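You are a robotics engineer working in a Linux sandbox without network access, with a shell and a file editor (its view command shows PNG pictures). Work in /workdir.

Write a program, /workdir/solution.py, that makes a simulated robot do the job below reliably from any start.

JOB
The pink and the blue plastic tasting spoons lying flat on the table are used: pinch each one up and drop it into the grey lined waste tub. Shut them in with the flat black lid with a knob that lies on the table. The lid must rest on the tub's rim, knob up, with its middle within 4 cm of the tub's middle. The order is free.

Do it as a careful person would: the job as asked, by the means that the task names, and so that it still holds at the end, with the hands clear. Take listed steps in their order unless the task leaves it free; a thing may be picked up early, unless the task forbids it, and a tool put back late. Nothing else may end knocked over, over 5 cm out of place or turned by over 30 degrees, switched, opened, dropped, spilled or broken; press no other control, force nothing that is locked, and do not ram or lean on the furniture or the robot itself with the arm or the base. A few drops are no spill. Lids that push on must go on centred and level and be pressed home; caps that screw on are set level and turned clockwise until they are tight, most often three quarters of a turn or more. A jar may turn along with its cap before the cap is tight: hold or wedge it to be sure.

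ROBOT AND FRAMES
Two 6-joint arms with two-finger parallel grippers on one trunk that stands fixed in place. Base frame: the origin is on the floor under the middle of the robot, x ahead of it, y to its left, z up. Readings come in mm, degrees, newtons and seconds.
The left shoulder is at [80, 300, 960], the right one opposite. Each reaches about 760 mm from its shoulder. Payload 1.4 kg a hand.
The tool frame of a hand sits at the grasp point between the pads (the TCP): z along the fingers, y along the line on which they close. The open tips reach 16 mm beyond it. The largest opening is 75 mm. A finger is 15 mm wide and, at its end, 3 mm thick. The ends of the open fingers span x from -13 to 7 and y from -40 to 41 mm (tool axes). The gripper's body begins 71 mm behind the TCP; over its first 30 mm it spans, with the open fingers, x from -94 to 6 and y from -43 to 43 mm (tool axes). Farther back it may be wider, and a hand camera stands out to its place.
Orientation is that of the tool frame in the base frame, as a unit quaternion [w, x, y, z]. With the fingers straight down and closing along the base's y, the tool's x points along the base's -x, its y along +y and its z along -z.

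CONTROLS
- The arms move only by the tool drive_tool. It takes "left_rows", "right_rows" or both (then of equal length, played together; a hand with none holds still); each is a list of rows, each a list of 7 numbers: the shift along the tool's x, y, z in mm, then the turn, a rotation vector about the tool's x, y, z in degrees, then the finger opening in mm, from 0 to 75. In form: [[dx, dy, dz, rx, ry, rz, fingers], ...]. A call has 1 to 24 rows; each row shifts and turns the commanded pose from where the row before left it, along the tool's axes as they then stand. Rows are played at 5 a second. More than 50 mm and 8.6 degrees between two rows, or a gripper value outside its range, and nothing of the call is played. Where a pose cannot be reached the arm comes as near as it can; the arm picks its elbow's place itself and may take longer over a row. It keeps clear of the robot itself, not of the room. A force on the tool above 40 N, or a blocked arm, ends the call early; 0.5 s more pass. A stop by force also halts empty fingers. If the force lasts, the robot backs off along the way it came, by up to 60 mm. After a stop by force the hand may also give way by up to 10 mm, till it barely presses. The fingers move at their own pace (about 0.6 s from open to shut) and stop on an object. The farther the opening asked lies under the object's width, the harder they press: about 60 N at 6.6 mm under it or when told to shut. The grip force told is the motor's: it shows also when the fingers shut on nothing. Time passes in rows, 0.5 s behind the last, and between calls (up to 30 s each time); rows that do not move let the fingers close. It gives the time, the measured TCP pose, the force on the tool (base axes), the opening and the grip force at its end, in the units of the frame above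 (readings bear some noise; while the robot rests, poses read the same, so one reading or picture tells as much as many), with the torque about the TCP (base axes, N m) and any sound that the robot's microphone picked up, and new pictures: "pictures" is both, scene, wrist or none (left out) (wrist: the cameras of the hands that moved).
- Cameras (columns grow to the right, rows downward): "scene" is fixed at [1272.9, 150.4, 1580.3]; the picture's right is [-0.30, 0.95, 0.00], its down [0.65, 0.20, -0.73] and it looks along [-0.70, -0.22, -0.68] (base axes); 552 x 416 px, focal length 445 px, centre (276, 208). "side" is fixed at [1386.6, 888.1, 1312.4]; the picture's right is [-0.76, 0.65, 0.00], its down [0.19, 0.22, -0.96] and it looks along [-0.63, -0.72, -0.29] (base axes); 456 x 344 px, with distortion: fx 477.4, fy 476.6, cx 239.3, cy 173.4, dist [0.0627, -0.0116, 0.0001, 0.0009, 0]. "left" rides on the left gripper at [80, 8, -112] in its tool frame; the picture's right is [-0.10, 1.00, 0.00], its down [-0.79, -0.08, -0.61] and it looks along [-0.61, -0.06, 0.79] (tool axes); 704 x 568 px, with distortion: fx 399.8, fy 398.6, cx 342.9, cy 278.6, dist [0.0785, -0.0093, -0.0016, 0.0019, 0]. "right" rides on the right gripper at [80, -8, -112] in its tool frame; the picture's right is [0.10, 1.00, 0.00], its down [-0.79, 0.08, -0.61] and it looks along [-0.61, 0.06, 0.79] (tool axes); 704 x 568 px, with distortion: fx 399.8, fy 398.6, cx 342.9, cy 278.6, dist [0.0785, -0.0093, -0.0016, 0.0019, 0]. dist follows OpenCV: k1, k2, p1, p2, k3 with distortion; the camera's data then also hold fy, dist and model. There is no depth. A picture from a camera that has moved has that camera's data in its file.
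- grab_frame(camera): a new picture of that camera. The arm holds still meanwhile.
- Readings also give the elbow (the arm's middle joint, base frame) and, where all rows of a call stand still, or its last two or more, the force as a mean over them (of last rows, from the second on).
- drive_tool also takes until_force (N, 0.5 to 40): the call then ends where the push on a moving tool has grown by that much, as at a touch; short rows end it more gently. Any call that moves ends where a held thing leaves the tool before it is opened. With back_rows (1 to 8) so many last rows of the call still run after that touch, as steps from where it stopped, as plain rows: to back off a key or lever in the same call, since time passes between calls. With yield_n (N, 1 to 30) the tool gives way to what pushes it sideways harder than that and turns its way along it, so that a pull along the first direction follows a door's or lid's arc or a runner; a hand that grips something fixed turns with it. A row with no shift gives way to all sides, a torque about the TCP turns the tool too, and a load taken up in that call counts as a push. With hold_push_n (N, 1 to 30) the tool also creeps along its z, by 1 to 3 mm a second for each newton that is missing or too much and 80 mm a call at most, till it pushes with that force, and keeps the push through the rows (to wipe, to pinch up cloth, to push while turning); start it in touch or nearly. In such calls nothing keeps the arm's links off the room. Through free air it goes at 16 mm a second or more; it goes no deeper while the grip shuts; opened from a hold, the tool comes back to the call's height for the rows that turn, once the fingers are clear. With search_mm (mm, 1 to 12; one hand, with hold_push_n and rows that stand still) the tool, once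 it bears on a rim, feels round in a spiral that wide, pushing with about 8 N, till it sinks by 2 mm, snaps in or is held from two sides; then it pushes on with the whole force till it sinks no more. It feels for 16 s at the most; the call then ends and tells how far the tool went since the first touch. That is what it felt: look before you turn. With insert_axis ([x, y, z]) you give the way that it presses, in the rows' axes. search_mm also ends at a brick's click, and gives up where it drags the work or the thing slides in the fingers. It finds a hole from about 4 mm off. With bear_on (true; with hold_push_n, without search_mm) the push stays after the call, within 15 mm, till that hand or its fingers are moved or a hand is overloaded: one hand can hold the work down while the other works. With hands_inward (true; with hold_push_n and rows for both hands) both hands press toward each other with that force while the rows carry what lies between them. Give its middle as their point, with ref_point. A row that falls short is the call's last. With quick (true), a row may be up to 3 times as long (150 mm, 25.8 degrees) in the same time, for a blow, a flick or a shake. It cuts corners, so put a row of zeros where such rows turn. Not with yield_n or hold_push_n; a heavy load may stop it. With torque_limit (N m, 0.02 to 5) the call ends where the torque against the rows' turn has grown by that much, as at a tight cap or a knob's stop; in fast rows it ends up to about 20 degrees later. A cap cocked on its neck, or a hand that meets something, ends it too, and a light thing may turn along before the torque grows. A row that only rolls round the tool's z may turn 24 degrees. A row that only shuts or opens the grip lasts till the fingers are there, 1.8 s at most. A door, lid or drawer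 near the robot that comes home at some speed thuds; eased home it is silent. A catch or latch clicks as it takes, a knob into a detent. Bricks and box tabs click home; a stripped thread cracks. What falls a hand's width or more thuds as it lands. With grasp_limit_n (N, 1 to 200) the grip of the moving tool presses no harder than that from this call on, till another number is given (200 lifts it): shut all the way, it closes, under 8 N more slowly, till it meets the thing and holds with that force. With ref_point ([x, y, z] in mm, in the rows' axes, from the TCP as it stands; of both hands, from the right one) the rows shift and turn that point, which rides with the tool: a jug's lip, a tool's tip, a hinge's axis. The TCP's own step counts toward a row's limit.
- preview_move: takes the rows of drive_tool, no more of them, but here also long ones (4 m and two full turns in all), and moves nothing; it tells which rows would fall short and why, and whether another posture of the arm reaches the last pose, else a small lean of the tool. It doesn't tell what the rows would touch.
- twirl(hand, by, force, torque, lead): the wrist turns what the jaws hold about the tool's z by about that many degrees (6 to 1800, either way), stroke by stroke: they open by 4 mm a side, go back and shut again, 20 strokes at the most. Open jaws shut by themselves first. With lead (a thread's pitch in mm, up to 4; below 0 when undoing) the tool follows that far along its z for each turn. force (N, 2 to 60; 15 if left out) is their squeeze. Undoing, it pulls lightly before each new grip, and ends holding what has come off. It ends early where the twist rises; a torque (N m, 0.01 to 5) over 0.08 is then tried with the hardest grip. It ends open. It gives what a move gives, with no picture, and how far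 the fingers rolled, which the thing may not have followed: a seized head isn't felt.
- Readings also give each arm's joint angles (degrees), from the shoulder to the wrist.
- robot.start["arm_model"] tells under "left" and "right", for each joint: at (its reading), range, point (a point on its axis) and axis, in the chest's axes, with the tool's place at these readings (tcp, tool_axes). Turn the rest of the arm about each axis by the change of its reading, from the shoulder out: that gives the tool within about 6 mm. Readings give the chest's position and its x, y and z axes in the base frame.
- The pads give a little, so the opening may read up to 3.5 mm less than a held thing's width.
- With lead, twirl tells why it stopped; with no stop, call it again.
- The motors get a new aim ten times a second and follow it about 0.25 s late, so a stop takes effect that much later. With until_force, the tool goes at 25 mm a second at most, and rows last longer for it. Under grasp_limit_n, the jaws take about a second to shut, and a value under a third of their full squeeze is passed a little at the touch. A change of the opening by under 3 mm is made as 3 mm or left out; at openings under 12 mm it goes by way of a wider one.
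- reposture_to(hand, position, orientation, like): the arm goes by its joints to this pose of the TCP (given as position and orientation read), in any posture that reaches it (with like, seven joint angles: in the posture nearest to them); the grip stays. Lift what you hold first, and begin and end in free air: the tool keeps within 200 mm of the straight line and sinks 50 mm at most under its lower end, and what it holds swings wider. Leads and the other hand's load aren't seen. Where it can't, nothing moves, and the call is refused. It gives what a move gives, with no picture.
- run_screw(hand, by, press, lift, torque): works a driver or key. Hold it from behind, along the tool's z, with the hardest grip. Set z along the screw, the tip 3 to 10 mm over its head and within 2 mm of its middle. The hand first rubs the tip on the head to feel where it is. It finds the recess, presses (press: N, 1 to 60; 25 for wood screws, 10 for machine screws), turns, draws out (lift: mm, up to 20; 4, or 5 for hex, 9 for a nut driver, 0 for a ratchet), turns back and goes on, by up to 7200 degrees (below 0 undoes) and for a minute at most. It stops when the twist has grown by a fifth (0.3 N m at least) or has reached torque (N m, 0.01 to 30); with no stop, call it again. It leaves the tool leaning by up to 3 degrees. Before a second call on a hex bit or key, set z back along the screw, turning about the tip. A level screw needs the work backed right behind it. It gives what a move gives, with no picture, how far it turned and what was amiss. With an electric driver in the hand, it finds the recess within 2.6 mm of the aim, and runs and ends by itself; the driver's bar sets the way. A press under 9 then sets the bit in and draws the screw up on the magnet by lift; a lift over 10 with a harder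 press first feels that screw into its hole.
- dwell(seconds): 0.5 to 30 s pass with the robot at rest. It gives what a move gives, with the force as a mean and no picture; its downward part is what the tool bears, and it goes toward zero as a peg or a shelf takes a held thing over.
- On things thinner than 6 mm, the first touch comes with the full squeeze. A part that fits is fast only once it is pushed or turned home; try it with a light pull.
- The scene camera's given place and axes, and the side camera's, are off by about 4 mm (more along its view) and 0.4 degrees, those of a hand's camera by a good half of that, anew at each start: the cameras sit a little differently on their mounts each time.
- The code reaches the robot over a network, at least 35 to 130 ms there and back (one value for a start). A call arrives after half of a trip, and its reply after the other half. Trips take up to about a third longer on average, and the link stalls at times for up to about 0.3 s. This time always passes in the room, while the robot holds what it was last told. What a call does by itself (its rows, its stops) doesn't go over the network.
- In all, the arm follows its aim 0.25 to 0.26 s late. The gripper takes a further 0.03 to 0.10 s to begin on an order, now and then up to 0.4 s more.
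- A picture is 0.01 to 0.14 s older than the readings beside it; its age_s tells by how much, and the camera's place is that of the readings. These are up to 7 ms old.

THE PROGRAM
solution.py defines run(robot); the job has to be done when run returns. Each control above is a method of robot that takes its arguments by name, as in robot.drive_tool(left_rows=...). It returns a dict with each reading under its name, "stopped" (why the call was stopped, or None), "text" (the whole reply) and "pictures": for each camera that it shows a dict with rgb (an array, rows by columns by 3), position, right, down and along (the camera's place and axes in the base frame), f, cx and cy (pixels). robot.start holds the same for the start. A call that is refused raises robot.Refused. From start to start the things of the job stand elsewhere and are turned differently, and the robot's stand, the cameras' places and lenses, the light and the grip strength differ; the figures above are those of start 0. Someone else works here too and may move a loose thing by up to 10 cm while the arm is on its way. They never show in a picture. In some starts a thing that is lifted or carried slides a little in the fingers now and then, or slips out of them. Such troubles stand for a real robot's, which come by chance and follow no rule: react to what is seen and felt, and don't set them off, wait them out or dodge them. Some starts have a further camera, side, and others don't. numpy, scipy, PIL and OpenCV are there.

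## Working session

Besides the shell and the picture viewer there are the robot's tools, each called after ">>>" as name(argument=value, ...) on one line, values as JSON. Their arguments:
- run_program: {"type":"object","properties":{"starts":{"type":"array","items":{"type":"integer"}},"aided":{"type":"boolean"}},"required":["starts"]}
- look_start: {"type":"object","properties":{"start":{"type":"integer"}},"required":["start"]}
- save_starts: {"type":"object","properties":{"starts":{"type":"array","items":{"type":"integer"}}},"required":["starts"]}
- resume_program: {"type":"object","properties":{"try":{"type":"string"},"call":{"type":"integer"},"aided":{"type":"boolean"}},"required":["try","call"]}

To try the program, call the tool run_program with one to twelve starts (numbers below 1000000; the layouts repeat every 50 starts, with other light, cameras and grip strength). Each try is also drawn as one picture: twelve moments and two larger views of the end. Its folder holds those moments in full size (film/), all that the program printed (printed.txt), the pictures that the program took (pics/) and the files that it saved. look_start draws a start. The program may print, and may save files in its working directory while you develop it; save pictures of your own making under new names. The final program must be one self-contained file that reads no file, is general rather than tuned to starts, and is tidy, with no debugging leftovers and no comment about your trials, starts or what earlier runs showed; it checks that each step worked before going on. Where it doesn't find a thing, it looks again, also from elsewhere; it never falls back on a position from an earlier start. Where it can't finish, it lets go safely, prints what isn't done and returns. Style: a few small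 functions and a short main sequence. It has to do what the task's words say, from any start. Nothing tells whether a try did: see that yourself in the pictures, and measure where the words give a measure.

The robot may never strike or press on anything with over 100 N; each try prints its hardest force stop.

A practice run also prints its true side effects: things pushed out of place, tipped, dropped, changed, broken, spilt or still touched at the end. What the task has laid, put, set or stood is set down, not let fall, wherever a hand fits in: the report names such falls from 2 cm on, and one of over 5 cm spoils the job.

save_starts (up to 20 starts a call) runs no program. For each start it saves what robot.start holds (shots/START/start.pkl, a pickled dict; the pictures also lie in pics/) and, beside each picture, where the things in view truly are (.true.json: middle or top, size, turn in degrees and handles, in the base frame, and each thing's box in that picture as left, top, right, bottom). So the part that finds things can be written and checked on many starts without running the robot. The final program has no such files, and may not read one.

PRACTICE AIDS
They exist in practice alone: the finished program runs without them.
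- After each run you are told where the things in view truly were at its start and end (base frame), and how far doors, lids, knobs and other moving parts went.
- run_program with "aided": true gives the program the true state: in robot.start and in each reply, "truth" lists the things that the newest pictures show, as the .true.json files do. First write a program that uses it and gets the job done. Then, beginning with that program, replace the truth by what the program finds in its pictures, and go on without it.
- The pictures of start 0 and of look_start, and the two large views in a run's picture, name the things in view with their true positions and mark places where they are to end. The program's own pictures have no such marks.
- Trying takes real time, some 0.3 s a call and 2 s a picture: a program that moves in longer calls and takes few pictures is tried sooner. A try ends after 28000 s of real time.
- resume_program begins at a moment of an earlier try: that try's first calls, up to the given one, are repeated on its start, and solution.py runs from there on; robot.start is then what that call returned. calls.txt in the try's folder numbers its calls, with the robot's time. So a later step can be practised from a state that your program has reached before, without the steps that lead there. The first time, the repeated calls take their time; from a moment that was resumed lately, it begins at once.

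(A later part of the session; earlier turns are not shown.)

```bash
cd /workdir; cat src/1_head.py src/2_arm.py
```

```text
"""Drop the pink and the blue spoon into the waste tub and set the lid on it.

Lengths are in mm and angles in degrees. A place (of a thing) or a pose (of a hand) is
(x, y, z, yaw, bank, lean): turned about z, then about its own x, then about its own -y.
A hand with all three angles at zero points straight down and closes along the base's y.
"""
from contextlib import suppress
from copy import copy

import cv2
import numpy as np
from scipy import ndimage
from scipy.optimize import least_squares
from scipy.spatial import ConvexHull, cKDTree
from scipy.spatial.transform import Rotation


class Trouble(Exception):
    """A step did not work."""


def check(condition, complaint):
    if not condition:
        raise Trouble(complaint)


# ---------------------------------------------------------------- geometry

LEVEL = np.array([1, 1, 0, 0, 0, 0])


def turn(axes, angles):
    return Rotation.from_euler(axes, angles, degrees=True).as_matrix()


def grid(*axes):
    """All combinations of the values, one to a row."""
    return np.stack(np.meshgrid(*axes, indexing="ij"), -1).reshape(-1, len(axes)).astype(float)


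def wrap(angle, period=360):
    return (angle + period / 2) % period - period / 2


def ring(a, b, z, squareness=2.0, count=32):
    """Points round an ellipse, or with more squareness round a rounded rectangle."""
    angle = np.linspace(0, 2 * np.pi, count, endpoint=False)
    rays = np.c_[np.cos(angle), np.sin(angle)]
    return np.c_[rays / np.linalg.norm(rays, squareness, axis=1, keepdims=True) * [a, b], np.full(count, z)]


def axes_of(place):
    return turn("ZXY", place[..., 3:] * [1, 1, -1])


def placed(points, place):
    """A thing's own points in the base frame, for one place or many."""
    return np.asarray(points) @ np.swapaxes(axes_of(place), -1, -2) + place[..., None, :3]


def own(points, place):
    """Points of the base frame in a thing's own axes."""
    return (points - place[..., None, :3]) @ axes_of(place)


def tool_axes(pose):
    return axes_of(pose) * [-1, 1, -1]


def as_pose(position, axes):
    angles = Rotation.from_matrix(axes * [-1, 1, -1]).as_euler("ZXY", degrees=True)
    return np.concatenate([position, angles * [1, 1, -1]], -1)


def gripping(place, grip):
    """The hand's pose for a grip that is given in the axes of a thing at that place."""
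    axes = axes_of(place)
    return as_pose(place[..., :3] + (axes @ grip[..., :3, None])[..., 0], axes @ tool_axes(grip))


def shifted(pose, tool=(0, 0, 0), up=0):
    """The pose moved along the tool's axes, and upward."""
    moved = np.array(pose, float)
    moved[..., :3] += tool_axes(moved) @ np.asarray(tool, float)
    moved[..., 2] += up
    return moved


def at_height(pose, height):
    return shifted(pose, up=height - pose[..., 2])


def around(place, distance):
    steps = np.linspace(-distance, distance, 11)
    return place + grid(steps, steps, [0], [-12, 0, 12], [0], [0])


def apart(a, b):
    """The level distance."""
    return np.linalg.norm(a[..., :2] - b[..., :2], axis=-1)


# ---------------------------------------------------------------- shapes

TABLE = 750.0
RIM = 109.0
CARRY_LEVEL = TABLE + RIM + 50
COLOURS = ("pink", "blue")

# In each thing's own axes, from its underside: tub, cup, lid (slab and knob) and spoon (bowl and handle).
TUB = np.vstack([ring(107, 62, 0, 4.6), ring(122, 78, 50, 4.6), ring(127, 83, 103, 4.6)])
CUP = np.vstack([ring(r, r, z) for r, z in ((28, 20), (32, 45), (36, 71))])
SLAB = grid([-96, 96], [-144, 144], [1, 18])
KNOB = np.vstack([ring(16.2, 30, 19, 8), ring(16.2, 30, 42, 8), ring(13, 27, 47.5, 8)]) + [-14, 10, 0]
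KNOB_MIDDLE = np.array([-14, 10, 33])
KNOB_WIDTHS = np.array([32, 60])
BOWL = np.vstack([ring(16.5, 12.1, 4.7), ring(9, 7, 1)]) + [36.1, 0, 0]
HANDLE = np.vstack([grid([-54], [-4.55, 4.55], [0.5, 2.5]), grid([22], [-2.65, 2.65], [1, 2.85])])
MIDLINE = grid(range(-50, 51, 5), [0], [2])

# The arms, and the plate on which they stand.
SIDES = {"left": 1, "right": -1}
UPPER_ARM, FOREARM, WRIST_LINK, ELBOW_KINK = 264.0, 252.3, 74.0, 13.76
JOINT_MIN = np.array([-110, -60, 24, -84, -84, -114])
JOINT_MAX = np.array([110, 114, 170, 84, 84, 114])
SHOULDER_PLATE = grid([110, 135, 160], np.arange(-430, 431, 10), [800, 830, 860])
TRAVEL_HEIGHT = 960

# In the tool's axes; the balls (x, y, z, radius) fill the hand and its camera.
WRIST = np.array([-44.1, 0, -166.3])
TIP = np.array([3.0, 0, 16])
BACK = np.array([0, 0, -32.0])
HAND_BALLS = np.vstack([
    [[86, 0, -120, 20], [50, 0, -118, 10], [15, 0, -116, 10], [-44, 0, -115, 32], [-44, 0, -170, 45]],
    grid([-8, -44, -80], [-32, 0, 32], [-72], [18]),
    grid([-8], [-28, 28], [-40], [15]),
    grid([-3], [-23, 23], [-15], [9])])
SIGHT_LINE = np.linspace([20, 0, -25, 0], [60, 0, -125, 0], 8)


def gap(lids, tub):
    """The level distance from the tub's rim to a lid at each of these places."""
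    rim = own(placed(ring(130, 84, 0, 4.6, 64), tub), lids * [1, 1, 1, 1, 0, 0])
    return (abs(rim) - SLAB.max(0))[..., :2].max(2).min(1)


def askew(lid, tub):
    """The angle between the long sides of lid and tub."""
    return abs(wrap(lid[..., 3] - tub[3] - 90, 180))


# ---------------------------------------------------------------- arms

class Arm:
    """One arm. Its joints are soft, so each move is reckoned from the measured pose."""

    def __init__(self, robot, name):
        self.robot, self.name, self.reply = robot, name, robot.start
        self.opening, self.holding, self.taken_at = 75, None, None
        self.base = np.array([60.0, 300 * SIDES[name], 960])

    @property
    def pose(self):
        axes = Rotation.from_quat(np.roll(self.reply[self.name + "_orientation"], -1)).as_matrix()
        return as_pose(self.reply[self.name + "_position"], axes)

    @property
    def width(self):
        return self.reply[self.name + "_gripper_width"]

    @property
    def push(self):
        return self.reply[self.name + "_ft_force"][2]

    def slack(self, poses, pull=0):
        """Degrees left to the nearest joint limit, with the hand drawn toward the shoulder by pull."""
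        axes = tool_axes(poses)
        wrist = poses[:, :3] + axes @ WRIST - self.base
        swing = np.degrees(np.arctan2(wrist[:, 1], wrist[:, 0]))
        pitch, side, roll = Rotation.from_matrix(turn("Z", -swing) @ axes).as_euler("YXZ", degrees=True).T
        out = np.hypot(wrist[:, 0], wrist[:, 1]) - 20 - pull
        span = wrist[:, 2] + 1j * out - WRIST_LINK * np.exp(1j * np.radians(pitch))
        bend = np.arccos(np.clip((abs(span) ** 2 - UPPER_ARM ** 2 - FOREARM ** 2) / (2 * UPPER_ARM * FOREARM), -1, 1))
        shoulder = np.angle(span / (UPPER_ARM + FOREARM * np.exp(1j * bend)), deg=True)
        elbow = np.degrees(bend) + ELBOW_KINK
        joints = np.stack(np.broadcast_arrays(swing, shoulder, elbow, pitch % 360 - shoulder - elbow, side, roll), -1)
        return np.minimum(joints - JOINT_MIN, JOINT_MAX - joints).min(-1)

    def within_reach(self, poses, slack=1):
        """The poses, drawn in or pushed out on their level as far as needed."""
        flat, pulls = poses.reshape(-1, 6), np.r_[np.arange(0, 17, 0.5) ** 2, -10, -25, -50]
        pull = pulls[np.argmax(np.minimum(self.slack(flat, pulls[:, None]), slack), 0)]
        outward = (shifted(flat, WRIST) - np.r_[self.base, 0, 0, 0]) * LEVEL
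        return (flat - outward * (pull / np.linalg.norm(outward, axis=1))[:, None]).reshape(poses.shape)

    def arc(self, start, goal, shares):
        """Poses on the way round the shoulder, at these shares of it."""
        path = start + np.multiply.outer(shares, goal - start)
        first, last = ((pose[..., :2] - self.base[:2]) @ [1, 1j] for pose in (start, goal))
        flat = first * np.exp(np.multiply.outer(shares, np.log(last / first)))
        path[..., :2] = self.base[:2] + np.stack([flat.real, flat.imag], -1)
        return path

    def drive(self, rows):
        rows = [[*map(float, row), float(self.opening)] for row in rows]
        self.reply = self.robot.drive_tool(**{self.name + "_rows": rows})
        if self.holding and self.width < 2:
            lost, self.holding = self.holding, None
            raise Trouble(f"the {lost} is not in the {self.name} hand")

    def grip(self, opening, thing=None):
        self.opening, self.holding, self.taken_at = opening, thing, self.pose
        self.drive(np.zeros((3, 6)))

    def head_for(self, goal, step=30, start=None):
        """One smooth stroke toward the goal, with rows of about step mm."""
        start = self.pose if start is None else start
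        way = goal - start
        count = int(max(np.linalg.norm(way[:3]), 6 * np.linalg.norm(way[3:])) / step) + 3
        eased = np.sin(np.linspace(0, np.pi / 2, count + 1)[1:]) ** 2
        path = np.vstack([start, self.within_reach(self.arc(start, goal, eased))])
        axes = Rotation.from_matrix(tool_axes(path))
        back = axes[:-1].inv()
        shifts, turns = back.apply(np.diff(path[:, :3], axis=0)), (back * axes[1:]).as_rotvec(degrees=True)
        parts = np.maximum(np.linalg.norm(shifts, axis=1) / 48, np.linalg.norm(turns, axis=1) / 8).astype(int) + 1
        self.drive(np.repeat(np.c_[shifts, turns] / parts[:, None], parts, 0)[:24])

    def move(self, goal, step=30, near=8):
        """Go as near to the goal as the arm reaches."""
        aim = self.within_reach(goal, 1 if near < 8 else 8)
        miss, stalls = np.inf, 0
        while True:
            before, miss = miss, max(abs(aim - self.pose)[:3].max(), 1.5 * abs(wrap(aim - self.pose))[3:].max())
            stalls += miss > before - 3
            landed = self.push > 6 and self.pose[2] > aim[2]
            if miss < (20 if landed else near) or stalls > 2:
                break
            self.head_for(aim, step)
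        check(miss < 20, f"the {self.name} arm did not get to its goal")

    def touch_down(self, drop):
        """Sink by about drop, and on until the hand bears on something and sinks no more."""
        self.head_for(shifted(self.pose, up=-drop), 6)
        stalls = 0
        for _ in range(50):
            height = self.pose[2]
            self.head_for(shifted(self.pose, up=-5), 3)
            stalls = stalls + 1 if height - self.pose[2] < 1.5 else 0
            if stalls and self.push > 8 - 1.5 * stalls:
                return
        raise Trouble(f"the {self.name} hand met nothing on its way down")

    def slide(self, press, shift):
        """Slide a thing along under the shut fingertips. To keep a light push, the aim runs ahead of the hand."""
        self.opening = 0
        self.move(shifted(press, up=16), 10, near=3)
        self.touch_down(12)
        look(self, self.name)  # DEBUG
        aim, count = shifted(self.pose, up=-8), max(np.linalg.norm(shift) / 7, 1)
        for step in range(int(count) + 5):
            error = press + shift * min(step / count, 1.1) - self.pose
            error[2] = max(np.clip(2 * (self.push - 6), -8, 8), self.pose[2] - 44 - aim[2])
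            goal = self.within_reach(aim + error.clip(-12, 12))
            self.head_for(goal, 8, aim)
            aim = self.pose if self.reply["stopped"] else goal
        look(self, self.name)  # DEBUG
        self.head_for(shifted(self.pose, up=5), 10, aim)

    def lift_off(self):
        """Take off the push, straight upward, until the hand begins to rise."""
        height = self.pose[2]
        for _ in range(12):
            if self.pose[2] < height + 3:
                self.head_for(shifted(self.pose, up=7))

    def back_off(self):
        self.lift_off()
        self.move(shifted(self.pose, BACK, 20), 10, near=15)

    def rise(self):
        if self.pose[2] < TRAVEL_HEIGHT - 15:
            self.move(at_height(self.pose, TRAVEL_HEIGHT), near=15)

    def go_over(self, goal):
        self.rise()
        self.move(at_height(goal, max(goal[2], TRAVEL_HEIGHT)), near=12)

    def swing_to(self, bearing, reach, height, lean):
        """Hold the hand out from the shoulder; the bearing counts outward."""
        yaw = bearing * SIDES[self.name]
        self.go_over(np.r_[self.base[:2] + reach * turn("Z", yaw)[:2, 0], height, yaw, 0, lean])

    def let_go(self):
        """Set down whatever is held, right here."""
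        if self.holding:
            self.touch_down(5)
            self.grip(min(75, self.width + 40))

    def park(self):
        """Put back whatever is held, and get out of the cameras' way."""
        if self.holding and apart(self.pose, self.taken_at) > 70:
            self.go_over(self.taken_at)
        self.let_go()
        if self.pose[2] < TRAVEL_HEIGHT - 30:
            self.back_off()
        self.swing_to(46, 360, TRAVEL_HEIGHT, 10)
```

```bash
cd /workdir; cat src/3_see.py
```

```text
# ---------------------------------------------------------------- seeing

DIRECTIONS = ring(1, 1, 0, count=36)[:, :2].T
SAME_PLACE = 40


def blur(image, sigma):
    return cv2.GaussianBlur(image, (0, 0), sigma)


def sample(image, pixels, outside=0.0):
    """The image's values at pixels of shape (rows, columns, 2)."""
    return cv2.remap(image, pixels.astype(np.float32), None, cv2.INTER_LINEAR, borderValue=(outside,) * 4)


class View:
    """A picture with its camera's data; colours are scaled so that the table reads 1."""

    def __init__(self, robot, camera):
        picture = robot.grab_frame(camera=camera)["pictures"][camera]
        self.eye = np.array(picture["position"], float)
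        self.axes = np.array([picture["right"], picture["down"], picture["along"]], float)
        self.focal = np.array([picture["f"], picture.get("fy", picture["f"])])
        self.centre = np.array([picture["cx"], picture["cy"]]) - 0.5
        self.lens = np.array(picture.get("dist", np.zeros(5)), float)
        self.fixed = camera not in SIDES
        rgb = picture["rgb"].astype(np.float32) + 1
        table = sample(rgb, self.project(grid(range(100, 900, 8), range(-600, 600, 8), [TABLE])[None]), np.nan)[0]
        low, high = np.nanpercentile(table[:, 1], [60, 85])
        self.rgb = rgb / np.median(table[(table[:, 1] >= low) & (table[:, 1] <= high)], 0)
        self.open = np.ones(rgb.shape[:2], np.float32)

    def project(self, points):
        local = (points - self.eye) @ self.axes.T
        x, y = np.moveaxis(local[..., :2] / np.maximum(local[..., 2:], 1), -1, 0).clip(-2, 2)
        k1, k2, p1, p2, _ = self.lens
        r = x * x + y * y
        gain = 1 + k1 * r + k2 * r * r + 2 * p1 * y + 2 * p2 * x
        return np.stack([x * gain + p2 * r, y * gain + p1 * r], -1) * self.focal + self.centre

    def on_level(self, pixels, level):
        flat = cv2.undistortPoints(((pixels - self.centre) / self.focal)[:, None], np.eye(3), self.lens)[:, 0]
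        rays = np.c_[flat, np.ones(len(flat))] @ self.axes
        return self.eye + rays * (level - self.eye[2]) / np.minimum(rays[:, 2:], -0.05)

    def strain(self, places, level):
        """How far places are tilted and off their level, in units of this camera's usual error."""
        normals = axes_of(places)[..., 2]
        rise = self.eye[2] - level - np.sum((self.eye - places[..., :3]) * normals, -1)
        return np.stack([rise / 9, normals[..., 0] / 0.055, normals[..., 1] / 0.055], -1) * (50 if self.fixed else 1)

    def doubt(self, places, expected):
        """What speaks against places, given where the thing was expected."""
        off = (own(self.eye, places) - own(self.eye, expected))[:, 0, :2] / 12
        return 0.008 * np.sum(np.c_[self.strain(places, expected[2]), off, (places[:, 3] - expected[3]) / 3.5] ** 2, 1)

    def silhouette(self, points):
        hull = cv2.convexHull(self.project(points).round().astype(np.int32))
        return cv2.fillConvexPoly(np.zeros_like(self.open), hull, 1)

    def ignore(self, points):
        """Leave out what the convex body round these points hides."""
        self.open *= 1 - cv2.dilate(self.silhouette(points), np.ones((9, 9)))

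    def free(self):
        """True away from the picture's border and from what is left out."""
        return cv2.erode(self.open, np.ones((5, 5)), borderValue=0) > 0

    def ignore_arm(self, arm):
        finger = np.vstack([grid([-8, 8], [-2, 5], [18]), grid([-50, 8], [-2, 28], [-56])]) + [0, arm.width / 2, 0]
        body = np.vstack([grid([-94, 8], [-65, 65], [-54, -85]), grid([-130, -10], [-45, 45], [-270])])
        for part in (finger, finger * [1, -1, 1], body):
            self.ignore(placed(part * [-1, 1, -1], arm.pose))
        if self.fixed:
            elbow, cube = arm.reply[arm.name + "_elbow"], grid([-45, 45], [-45, 45], [-45, 45])
            for joint in (arm.base, shifted(arm.pose, WRIST - [0, 0, WRIST_LINK])[:3]):
                self.ignore(np.vstack([cube + joint, cube + elbow]))

    def changes(self, earlier):
        """This view without what an earlier one of the same camera showed alike."""
        view = copy(self)
        if earlier and np.allclose(self.eye, earlier.eye, atol=1):
            change = blur(abs(blur(np.log((self.rgb + 0.1) / (earlier.rgb + 0.1)), 1)).max(2), 1)
            view.open = self.open * ndimage.binary_dilation((change > 0.12) | (earlier.open == 0), iterations=2)
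        return view

    def slopes(self, image, sigma):
        """The image's gradient, scaled so that a step of 1 reads about 1."""
        field = np.dstack(np.gradient(image)[::-1]) * self.open[..., None]
        return blur(field, sigma) * 2.5 * float(np.hypot(sigma, 1))

    def edge_fit(self, slopes, bodies, count, rate=np.positive):
        """Mean fall of an image across the outline of each convex body (bodies, points, 3)."""
        rays = bodies - self.eye
        flat = rays[..., :2] * [1, -1] / np.maximum(-rays[..., 2:], 1)
        hull = np.take_along_axis(bodies, np.argmax(flat @ DIRECTIONS, 1)[..., None], 1)
        outline = self.project(np.linspace(hull, np.roll(hull, -1, 1), count, False, axis=2)).reshape(len(hull), -1, 2)
        outline = outline.clip(-5, np.add(self.open.shape[::-1], 5))
        steps = np.roll(outline, -1, 1) - outline
        lengths = np.linalg.norm(steps, axis=2) + 1e-6
        across = sample(slopes, outline + steps / 2)
        fall = (across[..., 1] * steps[..., 0] - across[..., 0] * steps[..., 1]) / lengths
        return np.average(rate(fall), 1, lengths)


def look(arm, camera):
    view = View(arm.robot, camera)
    view.ignore_arm(arm)
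    return view


def search(score, places, spread, sigma, rounds=10):
    """The best-scoring place and its score, by random steps that shrink along with the blur."""
    random = np.random.default_rng(0)
    for scale in np.geomspace(1, 0.06, rounds):
        batches = np.array_split(places, len(places) // 2000 + 1)
        scores = np.concatenate([score(batch, max(0.8, sigma * scale)) for batch in batches])
        best = places[np.argsort(-scores)[:int(30 * scale) + 8]]
        a, b, c = random.choice(best, (3, 500))
        jitter = random.normal(size=a.shape) * random.random((len(a), 1)) * spread * 2 * scale
        places = np.vstack([best, a + (b - c) * random.random((len(a), 1)) ** 3 + jitter])
    return best[0], scores.max()


def tub_score(view):
    """The liner is more violet than table and floor; cream and glints say nothing."""
    r, g, b = np.moveaxis(blur(view.rgb, 0.7), -1, 0)
    violet = np.clip((b - g - 0.1 * (r - g)) / (g + 0.15) / 0.05, 0, 1) - 0.5
    violet *= 1 - np.clip(np.maximum((g - b - 0.02) / 0.03, (g - 1.1) / 0.1), 0, 1)
    return lambda places, sigma: view.edge_fit(view.slopes(violet, max(sigma, 2)), placed(TUB, places), 3)


def find_tub(view, last=None, lid=None):
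    """The tub's place, perhaps under a lid. Its last place stands unless another nearby fits clearly better."""
    if lid is not None:
        view.ignore(placed(SLAB * 1.04, lid))
    outline = tub_score(view)

    def score(tubs, sigma):
        return outline(tubs, sigma) - (0 if last is None else apart(tubs, last) / 2000)

    places = grid(range(280, 780, 30), range(-300, 330, 30), [TABLE], range(0, 180, 20), [0], [0])
    tub, fit = search(score, places, [15, 15, 0, 10, 0, 0], 7)
    print("tub", tub, round(fit, 2), None if last is None else score(last[None], 0).round(2).tolist())  # DEBUG
    return tub if fit > (0.3 if last is None else score(last[None], 0)[0] + 0.12) else last


def lid_score(view):
    """The lid is darker than what lies round it, unless a lamp shines in it, and it is plain but for the knob."""
    grey = view.rgb.mean(2)
    dark, shade = -np.log(grey.clip(0, 0.8) + 0.15), np.log(grey + 0.1)
    detail = np.tanh(blur(abs(blur(shade, 0.7) - blur(shade, 1.5)), 1.5) / 0.05)
    middle = grid([-12, 0, 12], [-25, 0, 25], [20, 45])
    plain = np.vstack([ring(55, 80, 18, 4, 16), ring(75, 118, 18, 6, 24)])

    def score(places, sigma):
        fit = view.edge_fit(view.slopes(dark, sigma), placed(SLAB, places), 6,
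                            lambda fall: np.tanh(np.maximum(1.5 * fall, -0.6 * fall)))
        fit += 0.25 * sample(detail, view.project(placed(middle, places))).mean(1)
        return fit - 0.5 * sample(detail * view.open, view.project(placed(plain, places))).mean(1)

    return score


def fit_lid(view, places, possible=lambda places: True):
    """The outline gives the lid's place; the knob sits off its middle and tells which way round it lies."""
    outline = lid_score(view)
    lid, score = search(lambda lids, sigma: outline(lids, sigma) * possible(lids), places, [12, 12, 0, 6, 0, 0], 5)
    both = lid + np.outer([0, 180], np.eye(6)[3])
    shade = np.log(view.rgb[..., 1] + 0.1)
    block = grid(range(-27, 0, 4), range(-17, 38, 9), range(19, 50, 5))
    detail = sample(abs(blur(shade, 0.7) - blur(shade, 2.5)), view.project(placed(block, both)))
    print("lid", both[np.argmax(detail.mean(1))], round(score, 2), 100 * detail.mean(1))  # DEBUG
    return both[np.argmax(detail.mean(1))], score


def find_lid(view, tub):
    """The lid's place on the table or on the tub."""
    on_table = grid(range(300, 920, 25), range(-520, 400, 25), [TABLE], range(0, 180, 12), [0], [0])
    on_tub = grid(range(-108, 109, 18), range(-108, 109, 18), [RIM], range(0, 180, 10), [0], [0]) + tub
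    fits = [fit_lid(view, on_table, lambda lids: gap(lids, tub) > -35),
            fit_lid(view, on_tub, lambda lids: (abs(own(lids[:, :3], tub)) < [135, 90, np.inf]).all(1))]
    lid, score = max(fits, key=lambda fit: fit[1])
    return lid if score > 0.3 else None


def lid_stays(view, lid):
    """False if another place nearby fits the lid clearly better."""
    best, score = fit_lid(view, around(lid, 110))
    print("still", lid_score(view)(lid[None], 1) * 100)  # DEBUG
    return apart(best, lid) < 25 or score < max(0.3, lid_score(view)(lid[None], 1)[0] + 0.15)


def sight_lid(view, lid):
    """The lid's place as the hand's camera has it. From low down the lid shines, but it stays smooth."""
    grey = blur(view.rgb.mean(2), 1)
    rough = cv2.morphologyEx(abs(grey - cv2.medianBlur(grey, 5)), cv2.MORPH_CLOSE, np.ones((11, 11)))
    slab = np.clip((0.8 - view.rgb[..., 1]) / 1.3, 0, 0.5) - np.tanh(rough / 0.02)

    def score(places, sigma):
        return view.edge_fit(view.slopes(slab, sigma + 1), placed(SLAB, places), 20) - view.doubt(places, lid)

    spread = np.array([15, 15, 8, 3, 3, 3])
    return search(score, np.random.default_rng(0).normal(lid, spread, (4000, 6)), spread / 3, 12, 15)[0]


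def sight_knob(view, lid):
    """The lid's place as set right by the knob, and the fit. The knob's near face is black; its top edge glints."""
    shade = np.log(blur(view.rgb.mean(2), 1) + 0.05)
    black = -cv2.morphologyEx(shade, cv2.MORPH_OPEN, np.ones((9, 9)))
    glint = np.tanh(blur((shade + black - 0.08).clip(0), 3) / 0.1)
    toward = (own(view.eye, lid)[0] - KNOB_MIDDLE)[:2]
    nearness = (KNOB[:, :2] * np.sign(toward))[:, np.argmax(abs(toward))]
    face = KNOB[nearness > nearness.max() - 6]
    edge = face[face[:, 2] > 45] - [0, 0, 1]

    def score(places, sigma):
        slopes = view.slopes(black, sigma)
        fit = 0.7 * view.edge_fit(slopes, placed(face, places), 4, lambda fall: np.tanh(2 * fall))
        fit += 0.3 * view.edge_fit(slopes, placed(KNOB, places), 4, lambda fall: np.tanh(5 * abs(fall)))
        return fit + 0.4 * sample(glint, view.project(placed(edge, places))).mean(1) - view.doubt(places, lid)

    across, ray = np.linspace(-18, 18, 25), placed(face, lid).mean(0) - view.eye
    shifts = grid(across, across, np.linspace(-0.2, 0.2, 11)) @ np.vstack([view.axes[:2], ray])
    return search(score, lid + np.c_[shifts, 0 * shifts], [1, 1, 1, 0, 0, 0], 3)


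def tint(view, colour):
    """Above 1 where the picture has the spoon's colour."""
    r, g, b = np.moveaxis(blur(view.rgb, 0.6), -1, 0)
    excess = np.minimum(r - g, 6 * (b - g) + 0.1) / 0.14 if colour == "pink" else np.minimum(b - r, 3 * (b - g)) / 0.18
    return excess / (np.maximum(r, b) + 0.3)


def patches(view, colour):
    """Masks of the patches of that colour, each cut off at about half its own strength."""
    strength = tint(view, colour)
    labels, _ = ndimage.label(ndimage.binary_dilation(strength > 0.6, iterations=2))
    found = [labels == label for label in np.flatnonzero(np.bincount(labels[strength > 1]) > 12)]
    cuts = [0.55 * np.median(strength[patch & (strength > 1)]) for patch in found]
    return [ndimage.binary_fill_holes(patch & (strength > cut)) for patch, cut in zip(found, cuts)]


def fit_spoon(view, patch):
    """The spoon that best follows the free outline of a patch: its match (0 to 1), the share in view, and its place."""
    free = view.free()
    outline = np.argwhere(patch & ~ndimage.binary_erosion(patch) & free)[:, ::-1]
    points = view.on_level(np.argwhere(patch)[:, ::-1], TABLE)
    axis = np.linalg.eigh(np.cov(points.T))[1][:, -1]

    def errors(place):
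        sides = [ConvexHull(view.project(placed(part, place)), qhull_options="QJ").equations for part in (BOWL, HANDLE)]
        off = np.min([(outline @ side[:, :2].T + side[:, 2]).max(1) for side in sides], 0) - 0.6
        return np.r_[np.arcsinh(off) * np.sqrt(60 / (len(outline) + 1)), view.strain(place, TABLE)]

    def rated(place):
        model = view.silhouette(placed(BOWL, place)) + view.silhouette(placed(HANDLE, place)) > 0
        match = np.sum(model & patch & free) / (np.sum((model | patch) & free) + 1)
        share = sample(view.open, view.project(placed(MIDLINE, place))[None]).mean()
        return match - 0.006 * np.sum(view.strain(place, TABLE) ** 2), share, place

    along = (points - points.mean(0)) @ axis
    starts = [np.r_[points.mean(0) + shift * axis, np.degrees(np.arctan2(axis[1], axis[0])) + flip, 0, 0]
              for shift in (along.min() + 52, along.max() - 52) for flip in (0, 180)]
    return max((rated(least_squares(errors, start, max_nfev=25).x) for start in starts), key=lambda fit: fit[0])


def find_spoon(view, colour, expected=np.full(6, np.inf)):
    """That spoon's place on the table. Only where it is expected will a small part of it do."""
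    fits = [fit_spoon(view, patch) for patch in patches(view, colour)]
    fits = [(match, place) for match, share, place in fits
            if share > (0.3 if apart(place, expected) < SAME_PLACE else 0.68) and np.hypot(*place[:2]) < 950]
    match, spoon = max(fits, key=lambda fit: fit[0], default=(0, None))
    print("spoon", colour, round(match, 2), spoon)  # DEBUG
    return spoon if match > 0.73 else None


def shows_in_tub(view, colour, tub):
    inside = view.silhouette(placed(TUB[64:] * [0.9, 0.85, 1], tub)) * view.silhouette(placed(TUB[:64], tub))
    return np.sum(tint(view, colour) * inside > 1) > 12


def find_table_edge(view, *things):
    """A place on the table's near edge, its x pointing inward. The table is grooved and the floor is smooth."""
    for thing in things:
        view.ignore(thing)
    grey = view.rgb.mean(2).clip(0.45, 1.1)
    rough = cv2.medianBlur(blur(abs(blur(grey, 0.7) - blur(grey, 2)), 2.5), 5)
    points = grid(range(150, 1000, 12), range(-700, 400, 12), [TABLE])
    votes = sample(np.tanh(rough / 0.007 - 3) * view.open, view.project(points[None]))[0]
    edges = grid(range(0, 600, 10), [0], [TABLE], range(-60, 61, 3), [0], [0])
    return max(edges, key=lambda edge: votes[own(points, edge)[:, 0] > 0].sum())


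def find_cups(view, tub):
    """The places of the paper cups, which show by their coloured bands."""
    view.ignore(placed(TUB * 1.15, tub))
    found = [patch for colour in COLOURS for patch in patches(view, colour) if view.free()[patch].all()]
    bands = [patch for patch in found if np.prod(fit_spoon(view, patch)[:2]) < 0.5]
    spots = [view.on_level(np.argwhere(band)[:, ::-1], TABLE + 25).mean(0) for band in bands]
    return [np.array([x, y, TABLE, 0, 0, 0]) for x, y, _ in spots if np.hypot(x, y) < 950] or None
```

```bash
cd /workdir; cat src/4_plan.py
```

```text
# ---------------------------------------------------------------- planning

TOO_COSTLY = 30

# Where the hand stops to look on its way down: (so many times BACK, so many mm up).
SPOON_STOPS = [(2, 0), (1, 0)]
LID_STOPS = [(1, 55), (1, 20)]


def lack(value, wanted):
    """A cost that is 0 where the value is as large as wanted, and 1 where it is zero."""
    return np.maximum(0, 1 - value / wanted) ** 2


def cheapest(costs, *options):
    best = np.argmin(costs)
    return (costs[best], *(option[best] for option in options))


def best_arm(arms, plan, *details):
    """The arm with the cheapest plan, followed by that plan."""
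    return min(((arm, *plan(arm, *details)) for arm in arms), key=lambda choice: choice[1])


def obstacles(tub, *others):
    wall = np.linspace(ring(110, 65, 0, 4.6, 64), ring(130, 84, RIM + 6, 4.6, 64), 10).reshape(-1, 3)
    return cKDTree(np.vstack([placed(wall, tub), SHOULDER_PLATE, *others]))


def clearance(poses, things, balls=HAND_BALLS):
    centres = placed(balls[:, :3] * [-1, 1, -1], poses)
    return (things.query(centres, distance_upper_bound=100)[0] - balls[:, 3]).min(1)


def approach_cost(arm, poses, things, stops):
    """What it costs to bring the hand down to these poses by way of the stops."""
    slack = arm.slack(poses)
    costs = np.where(slack > 0, 5 * lack(slack, 22), np.inf)
    if slack.max() > 0:
        poses = poses[slack > 0]
        way = [poses] + [shifted(poses, back * BACK, up) for back, up in stops]
        way += [shifted(way[1], up=up) for up in (40, 80)]
        room = np.min([clearance(arm.within_reach(stop), things) for stop in way], 0)
        sight = clearance(poses, things, SIGHT_LINE)
        costs[slack > 0] += np.where(room > 6, 18 * lack(room, 35), np.inf) + 30 * lack(sight, 25)
    return costs


def choose_grip(arm, spoon, grips, costs, things, tried=(), like=None, shift=None):
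    """The cheapest grip on a spoon: unlike those tried, perhaps like a given one, perhaps with room for a shift."""
    body = HAND_BALLS[HAND_BALLS[:, 2] < -50]
    costs += 8 * lack((placed(body[:, :3] * [-1, 1, -1], grips)[..., 2] - body[:, 3]).min(1), 35)
    costs += sum(4 * lack(np.linalg.norm((grips - grip) * [0.5, 0, 0, 1, 3, 0.5], axis=1), 40) for grip in tried)
    if like is not None:
        costs += (abs(grips - like).max(1) / 8) ** 2
    poses = gripping(spoon, grips)
    if shift is not None:
        way = np.linspace(poses + shift / 4, poses + shift, 4)
        costs += np.max([18 * lack(clearance(on, things), 25) + 4 * lack(arm.slack(on), 12) for on in way], 0)
    fair = np.argsort(costs + 99 * (arm.slack(poses) < 0))[:3000]
    return cheapest(costs[fair] + approach_cost(arm, poses[fair], things, SPOON_STOPS), grips[fair])


def plan_pinch(arm, spoon, *context):
    """A grip on the handle. Tips that bank, or that lean and are askew, ride over it."""
    along, flip, skew, bank, lean = grid(
        [-36, -24, -10, 6], [0, 180], range(-42, 43, 7), range(-12, 13, 3), range(-24, 49, 4)).T
    grips = shifted(np.c_[along, 0 * along, 0 * along, flip + skew, bank, lean], -TIP)
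    costs = ((along + 8) / 30) ** 2 + (skew / 25) ** 2 + (bank / 7) ** 2 + ((lean - 4) / 35) ** 2
    costs += (bank / 6.5) ** 4 + (skew / 20) ** 4 * (abs(lean) + 3) / 8
    return choose_grip(arm, spoon, grips, costs, *context)


def plan_press(arm, spoon, *context):
    """Where to set the shut fingertips on a spoon in order to slide it."""
    along, yaw, bank, lean = grid([-36, -10, 36], range(-180, 180, 15), range(-54, 55, 6), range(0, 49, 6)).T
    grips = shifted(np.c_[along, 0 * along, 0 * along + 2, yaw, bank, lean], -TIP)
    return choose_grip(arm, spoon, grips, 5 + (bank / 35) ** 2 + (lean / 40) ** 2, *context)


def plan_slide(arm, spoon, things, edge):
    """A shift after which a plain pinch takes the spoon, clear of other things and of the table's edge."""
    shifts = grid(range(-180, 181, 20), range(-180, 181, 20), *[[0]] * 4)
    plain = shifted(grid([-10], [0], [0], [0, 180], [0], range(-12, 37, 12)), -TIP)
    pinches = [approach_cost(arm, gripping(spoon + shifts, grip), things, SPOON_STOPS) for grip in plain]
    costs = np.min(pinches, 0).clip(0, 6) + (apart(spoon + shifts, arm.base) - 530).clip(0) / 30
    costs += np.linalg.norm(shifts, axis=1) / 70 + 50 * lack(own((spoon + shifts)[:, :3], edge)[:, 0], 80)
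    for part in np.linspace(shifts / 3, shifts, 3):
        costs += 6 * lack(clearance(spoon + part, things, np.insert(MIDLINE, 3, 10, axis=1)), 80)
    return cheapest(np.where(np.linalg.norm(shifts, axis=1) > 50, costs, np.inf), shifts)


def plan_spoon(arms, spoon, things, tried, edge):
    """Arm, cost and grip for a pinch; or, where that is much harder, for a slide, with its shift."""
    _, effort, shift = best_arm(arms, plan_slide, spoon, things, edge)
    pinching = best_arm(arms, plan_pinch, spoon, things, tried)
    pressing = best_arm(arms, plan_press, spoon, things, tried, None, shift)
    print("choice", np.round([pinching[1], pressing[1], effort], 1), shift[:2])  # DEBUG
    return (*pinching, None) if pinching[1] < pressing[1] + effort / 2 else (*pressing, shift)


def plan_drop(arm, tub, grip):
    """A pose that holds the spoon in the tub's mouth."""
    spoon = own(grid([-48, 0, 48], [0], [3]), grip) * [-1, 1, -1]
    x, y, z, yaw, lean = grid(
        range(-50, 51, 25), [-15, 0, 15], range(85, 146, 15), range(-150, 151, 10), range(0, 61, 6)).T
    poses = shifted(np.c_[placed(np.c_[x, y, z], tub), yaw, 0 * yaw, lean], -spoon.mean(0))
    things, slack = obstacles(tub), np.minimum(arm.slack(poses), arm.slack(shifted(poses, up=160 - z)))
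    costs = z / 60 + (lean / 50) ** 2 + 4 * lack(slack, 15) + 20 * lack(clearance(poses, things), 45)
    costs += 15 * lack(clearance(shifted(poses, up=RIM - 20 - z), things, np.c_[spoon, [5, 5, 12]]), 70)
    return cheapest(np.where(slack > 0, costs, np.inf), poses)


def plan_carry(arm, lid, tub):
    """A grip on the knob and the lid's place on the tub: as square as this arm can set it."""
    yaw, lean = grid([90, -90, 0, 180], range(0, 53, 4)).T
    grips = shifted(np.c_[np.tile(KNOB_MIDDLE, (len(yaw), 1)), yaw, 0 * yaw, lean], (0, 0, -6))
    picks = gripping(lid, grips)
    costs = approach_cost(arm, picks, obstacles(tub), LID_STOPS) + 2 * lack(arm.slack(picks, -25), 15)
    costs += (lean / 40) ** 4 + 3 * (yaw % 180 == 0)
    ends = grid([tub[0]], [tub[1]], [TABLE + RIM], tub[3] + np.arange(0, 360, 5), [lid[4]], [lid[5]])
    g, e = grid(range(len(grips)), range(len(ends))).astype(int).T
    costs, grips, ends = costs[g], grips[g], ends[e]
    puts = gripping(ends, grips)
    reached, above = arm.within_reach(puts), arm.within_reach(shifted(puts, up=50), 8)
    short = np.where(arm.slack(reached) > 0, apart(reached, puts), np.inf)
    costs += askew(ends, tub) / 8 + 4 * (askew(ends, tub) > 6) + 2 * lack(arm.slack(reached), 15)
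    costs += short / 8 + apart(above, puts) / 15
    costs += abs(puts[:, 3] - picks[g, 3]) / 180
    return cheapest(np.where(short < 55, costs, np.inf), grips, ends)


def plan_lift(arm, pose, lid, tub):
    """A sideways shift with which the lid rises clear of the tub."""
    shifts = grid(range(-45, 46, 15), range(-45, 46, 15), *[[0]] * 4)
    way = [lid + arm.within_reach(shifted(pose + shifts, up=up)) - pose for up in (25, 80, 140)]
    costs = 10 * lack(np.min([gap(lids, tub) for lids in way], 0), 55) + np.linalg.norm(shifts, axis=1) / 100
    return shifts[np.argmin(costs)]


def plan_drag(arm, lid, tub, edge):
    """Where to press on the lid, and how far to slide it, so that its knob comes within reach."""
    x, y, lean = grid(range(-80, 81, 10), range(-125, 126, 10), range(8, 49, 8)).T
    tips = placed(np.c_[x, y, 0 * x + SLAB[:, 2].max()], lid)
    bearing = np.degrees(np.arctan2(*(tips - arm.base).T[1::-1]))
    grips = shifted(np.c_[own(tips, lid), bearing - lid[3], 0 * x, lean], -TIP)
    presses, things = gripping(lid, grips), obstacles(tub)
    base = approach_cost(arm, presses, things, LID_STOPS) + (lean / 35) ** 2 + (np.hypot(x, y) / 90) ** 2
    by_knob = (abs(np.c_[x, y] - KNOB_MIDDLE[:2]) < [45, 60]).all(1)
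    base[by_knob | (apart(tips, arm.base) > apart(lid, arm.base) - 40)] = np.inf
    plans = [(np.inf, None, None)]
    for shift in grid(range(-120, 1, 20), range(-80, 81, 20), *[[0]] * 4):
        gaps = gap(np.linspace(lid, lid + shift, 5), tub)
        if np.linalg.norm(shift) > 25 and gaps.min() >= min(30, gaps[0]) and own((lid + shift)[:3], edge)[0, 0] > 60:
            costs = base + 20 * lack(own(tips + shift[:3], edge)[:, 0], 50)
            costs += 30 * lack(clearance(presses + shift, things), 40)
            cost, press = cheapest(costs, grips)
            plans.append((cost + apart(shift, 0 * shift) / 60 + plan_carry(arm, lid + shift, tub)[0], press, shift))
    return min(plans, key=lambda plan: plan[0])
```

```bash
cd /workdir; cat src/5_steps.py; cat t70.py
```

```text
# ---------------------------------------------------------------- steps

class Job:
    """The arms, and what is known of the things on the table."""

    def __init__(self, robot):
        self.robot, self.arms = robot, [Arm(robot, name) for name in SIDES]
        self.tub, self.backdrop, self.cups, self.delivered = None, None, [], []
        self.tried = {colour: [] for colour in COLOURS}

    def park(self):
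        for arm in self.arms:
            arm.park()

    def views(self):
        """Pictures from the fixed cameras, then from the hands as they pass over the table."""
        for camera in ("scene", "side"):
            if camera in self.robot.start["pictures"]:
                yield View(self.robot, camera)
        for arm in self.arms:
            for bearing, reach, lean in ((-45, 250, -10), (-32, 450, 5), (5, 250, -10), (5, 430, 5)):
                arm.swing_to(bearing, reach, 980, lean)
                yield look(arm, arm.name)
            arm.park()

    def find(self, finder, *details):
        """What the finder makes of the first view in which it finds anything."""
        found = next((f for f in (finder(view, *details) for view in self.views()) if f is not None), None)
        self.park()
        return found

    def survey(self, lid=None):
        """See where the tub stands now, and the first time also the cups."""
        first, self.tub = self.tub is None, self.find(find_tub, self.tub, lid)
        check(self.tub is not None, "the tub is not to be seen")
        if first:
            self.cups = self.find(find_cups, self.tub) or []

    def persist(self, locate, act, *details, tries=8):
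        """Look and act by turns; true once the look finds nothing left to do."""
        for tries_left in range(tries, -1, -1):
            try:
                self.park()
                place = locate(self, *details)
                if place is None:
                    return True
                if tries_left:
                    act(self, place, *details)
            except (Trouble, self.robot.Refused) as trouble:
                print("Trouble:", trouble)
        return False

    def stand_clear(self):
        for arm in self.arms:
            for step in (arm.park, arm.let_go, arm.park):
                with suppress(Trouble, self.robot.Refused):
                    step()


def home_in(arm, colour, spoon, grip, plan, things):
    """Bring the open hand down toward the spoon; gives its place as that hand has it, and the grip to suit."""
    arm.opening, seen = 45, spoon
    arm.go_over(shifted(gripping(spoon, grip), 2 * BACK))
    for back, up in SPOON_STOPS:
        arm.move(shifted(gripping(seen, grip), back * BACK, up), near=5)
        seen = find_spoon(look(arm, arm.name), colour, spoon)
        check(seen is not None, f"the {colour} spoon is not where it was seen")
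        if apart(seen, spoon) > SAME_PLACE:
            break
        cost, grip = plan(arm, seen, cKDTree(things.data + (seen - spoon)[:3]), [], grip)
        check(cost < TOO_COSTLY, f"the {colour} spoon is out of reach")
    return seen, grip


def pinch(arm, colour, spoon, grip):
    """With the tips kept lightly on the table, nudge the handle into line and then shut on it."""
    arm.opening = 30 + abs(wrap(grip[3], 180)) / 2
    arm.move(shifted(gripping(spoon, grip), up=16), 10, near=3)
    arm.touch_down(12)
    look(arm, arm.name)  # DEBUG
    for arm.opening in (24, 19, 15, 7, 15):
        arm.head_for(shifted(arm.pose, up=np.clip(arm.push - 5, -2.5, 3)))
    arm.grip(0, colour + " spoon")
    print("Pinch", colour, arm.name, shifted(grip, TIP)[[0, 3, 4, 5]], arm.width)  # DEBUG
    arm.back_off()


def drop(job, arm, grip):
    """Lower the spoon into the tub's mouth and let go."""
    planned_for = None
    while job.tub is not planned_for:
        cost, pose = plan_drop(arm, job.tub, grip)
        check(cost < TOO_COSTLY, "the tub is out of reach")
        arm.go_over(pose)
        planned_for, job.tub = job.tub, find_tub(look(arm, "scene"), job.tub)
    arm.move(pose, 20)
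    arm.grip(40)
    arm.rise()


def stray_spoon(job, colour):
    """Where the spoon lies, or None if it is in the tub."""
    job.survey()
    spoon = job.find(lambda view: job.tub if shows_in_tub(view, colour, job.tub) else find_spoon(view, colour))
    check(spoon is not None or colour in job.delivered, f"the {colour} spoon is not to be seen")
    return None if spoon is job.tub else spoon


def bin_spoon(job, spoon, colour):
    """Pinch the spoon up and drop it in, or first slide it to a better place. If it turns up elsewhere, plan anew."""
    tried, edge = job.tried[colour], find_table_edge(View(job.robot, "scene"), placed(TUB, job.tub))
    for _ in range(3):
        cups = [placed(CUP, cup) for cup in job.cups if apart(placed(MIDLINE, spoon), cup).min() > 30]
        things = obstacles(job.tub, *cups)
        arm, cost, grip, shift = plan_spoon(job.arms, spoon, things, tried, edge)
        check(cost < TOO_COSTLY, f"the {colour} spoon is out of reach")
        tried.append(grip)
        seen, grip = home_in(arm, colour, spoon, grip, plan_pinch if shift is None else plan_press, things)
        if apart(seen, spoon) <= SAME_PLACE:
            if shift is not None:
                print("Slide", colour, arm.name, shifted(grip, TIP)[[0, 3, 4, 5]], shift[:2])  # DEBUG
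                return arm.slide(gripping(seen, grip), shift)
            pinch(arm, colour, seen, grip)
            drop(job, arm, grip)
            return job.delivered.append(colour)
        print("Elsewhere", (seen - spoon)[:4])  # DEBUG
        spoon = seen
        arm.park()


def close_in(job, arm, lid, grip):
    """Bring the open hand to just above a grip on the lid; gives the lid's place as that hand has it."""
    arm.opening, seen = 75, lid
    arm.go_over(shifted(gripping(lid, grip), BACK))
    for back, up in LID_STOPS:
        arm.move(shifted(gripping(seen, grip), back * BACK, up), near=5)
        check(lid_stays(look(arm, "scene").changes(job.backdrop), lid), "the lid has been moved")
        seen = sight_lid(look(arm, arm.name), lid)
        print("sight", seen)  # DEBUG
    return seen


def lift(job, arm, lid, grip):
    """Grip the knob and raise the lid above the tub's rim; gives where that hand found the lid."""
    outline = close_in(job, arm, lid, grip)
    seen, fit = sight_knob(look(arm, arm.name), outline)
    print("knob", seen, round(fit, 2))  # DEBUG
    check(fit > 0.42 and apart(seen, outline) < 28, "the knob is not where it was seen")
    seen[2] = (seen[2] + lid[2]) / 2
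    pick = gripping(seen, grip)
    arm.move(shifted(pick, BACK, 5), 10, near=2.5)
    arm.move(pick, 8, near=4)
    look(arm, arm.name)  # DEBUG
    arm.grip(0, "lid")
    print("Knob", arm.name, arm.width, (arm.pose - pick)[:3], round(fit, 2))  # DEBUG
    check(min(abs(arm.width - KNOB_WIDTHS)) < 3, "the fingers are not square on the knob")
    arm.lift_off()
    if lid[2] < TABLE + RIM:
        pick = pick + plan_lift(arm, pick, lid, job.tub)
        arm.move(shifted(pick, up=25), 8)
    arm.move(shifted(pick, up=CARRY_LEVEL - lid[2]), 20, near=12)
    return seen


def set_on(job, arm, put, end):
    """Centre the lid over the tub by the scene camera, and set it down. The soft wrist creeps outward on landing."""
    arm.move(shifted(put, up=CARRY_LEVEL - end[2]), 20)
    view, expected = look(arm, "scene"), end + (arm.pose - put) * [1, 1, 1, 1, 0, 0]
    held, _ = fit_lid(view.changes(job.backdrop), around(expected, 20), lambda lids: apart(lids, expected) < 25)
    job.tub = find_tub(view, job.tub, held)
    print("held", wrap(expected - held, 180))  # DEBUG
    put = put + (job.tub - end) * LEVEL + wrap(expected - held, 180) / 2
    put[:3] -= 8 * turn("Z", put[3])[:, 0]
    check(apart(arm.within_reach(put), put) < 55, "the tub is out of reach")
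    arm.move(shifted(put, up=35), 15, near=6)
    arm.move(shifted(put, up=15), 8, near=6)
    arm.touch_down(12)
    arm.grip(75)


def stray_lid(job):
    """Where the lid lies, or None if it lies square on the tub."""
    lid = job.find(lambda view: find_lid(view.changes(job.backdrop), job.tub))
    check(lid is not None, "the lid is not to be seen")
    job.survey(lid)
    if job.backdrop is None:
        job.backdrop = View(job.robot, "scene")
        job.backdrop.ignore(placed(SLAB * 1.1, lid))
    off, skew = (22, 9) if job.delivered.count("lid") < 3 else (33, 20)
    return None if lid[2] == TABLE + RIM and apart(lid, job.tub) < off and askew(lid, job.tub) < skew else lid


def cover(job, lid):
    """Carry the lid onto the tub, or first draw it nearer where its knob is hard to reach."""
    arm, cost, grip, end = best_arm(job.arms, plan_carry, lid, job.tub)
    if lid[2] == TABLE and cost > 5:
        nearest = min(job.arms, key=lambda arm: apart(arm.base, lid))
        edge = find_table_edge(View(job.robot, "scene"), placed(SLAB, lid), placed(TUB, job.tub))
        drag_cost, press, shift = plan_drag(nearest, lid, job.tub, edge)
        if drag_cost < min(cost, TOO_COSTLY):
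            print("Drag", np.round([cost, drag_cost]), press, shift[:2])  # DEBUG
            return nearest.slide(gripping(close_in(job, nearest, lid, press), press), shift)
    check(cost < TOO_COSTLY, "the lid is out of reach")
    print("Carry", arm.name, round(cost), grip[3:], round(askew(end, job.tub)))  # DEBUG
    seen = lift(job, arm, lid, grip)
    set_on(job, arm, gripping(end + seen - lid, grip), end)
    job.delivered.append("lid")


def run(robot):
    job = Job(robot)
    left_out = [colour for colour in COLOURS if not job.persist(stray_spoon, bin_spoon, colour)]
    covered = not left_out and job.persist(stray_lid, cover)
    job.stand_clear()
    for colour in left_out:
        print(f"Not done: the {colour} spoon is not in the tub.")
    print("Done: both spoons are in the tub and the lid is on it." if covered else "Not done: the tub is not shut.")
from tl import *
import multiprocessing as mp,builtins
find_tub.__globals__['print']=lambda *a:None
def three(v,tub):
    on_table = grid(range(300, 920, 25), range(-520, 400, 25), [TABLE], range(0, 180, 12), [0], [0])
    on_tub = grid(range(-108, 109, 18), range(-108, 109, 18), [RIM], range(0, 180, 10), [0], [0]) + tub
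    a=fit_lid(v,on_tub,lambda lids:(abs(own(lids[:, :3],tub))<[135,90,np.inf]).all(1));b=fit_lid(v,on_table,lambda lids:gap(lids,tub)>-35)
    v=copy(v);v.open=v.open.copy();v.ignore(placed(TUB,tub));c=fit_lid(v,on_table,lambda lids:gap(lids,tub)>-35)
    return a,b,c
def job(run):
    run=run[5:];N=sorted(int(os.path.basename(f)[:3]) for f in glob.glob(f'runs/{run}/pics/*_scene.png'))
    tub=find_tub(pview(run,N[1]));A=three(pview(run,N[1]),tub);back=pview(run,N[1]);back.ignore(placed(SLAB*1.1,A[1][0]))
    tub=find_tub(pview(run,N[-1]),tub,tub+[0,0,RIM,90,0,0]);B=three(pview(run,N[-1]).changes(back),tub)
    return run,[x[1] for x in A]+[apart(A[1][0],A[2][0])]+[x[1] for x in B]
if __name__=='__main__':
    runs=[r for r in sorted(glob.glob('runs/02[2389]_*')+glob.glob('runs/03[12]_*')) if 'Done' in open(r+'/printed.txt').read()]
    R=mp.Pool(2).map(job,runs);pickle.dump(R,open('t70.pkl','wb'));A=np.array([r[1] for r in R]);q=[0,3,10,50,90,97,100];np.set_printoptions(precision=2)
    P=builtins.print;P(len(A))
    for n,x in (('table: tub-hyp',A[:,0]),('table: old',A[:,1]),('table: new',A[:,2]),('table: margin',A[:,2]-A[:,0]),('shift',A[:,3]),('tub: tub-hyp',A[:,4]),('tub: old margin',A[:,4]-A[:,5]),('tub: new margin',A[:,4]-A[:,6])): P(n,np.percentile(x,q))
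```

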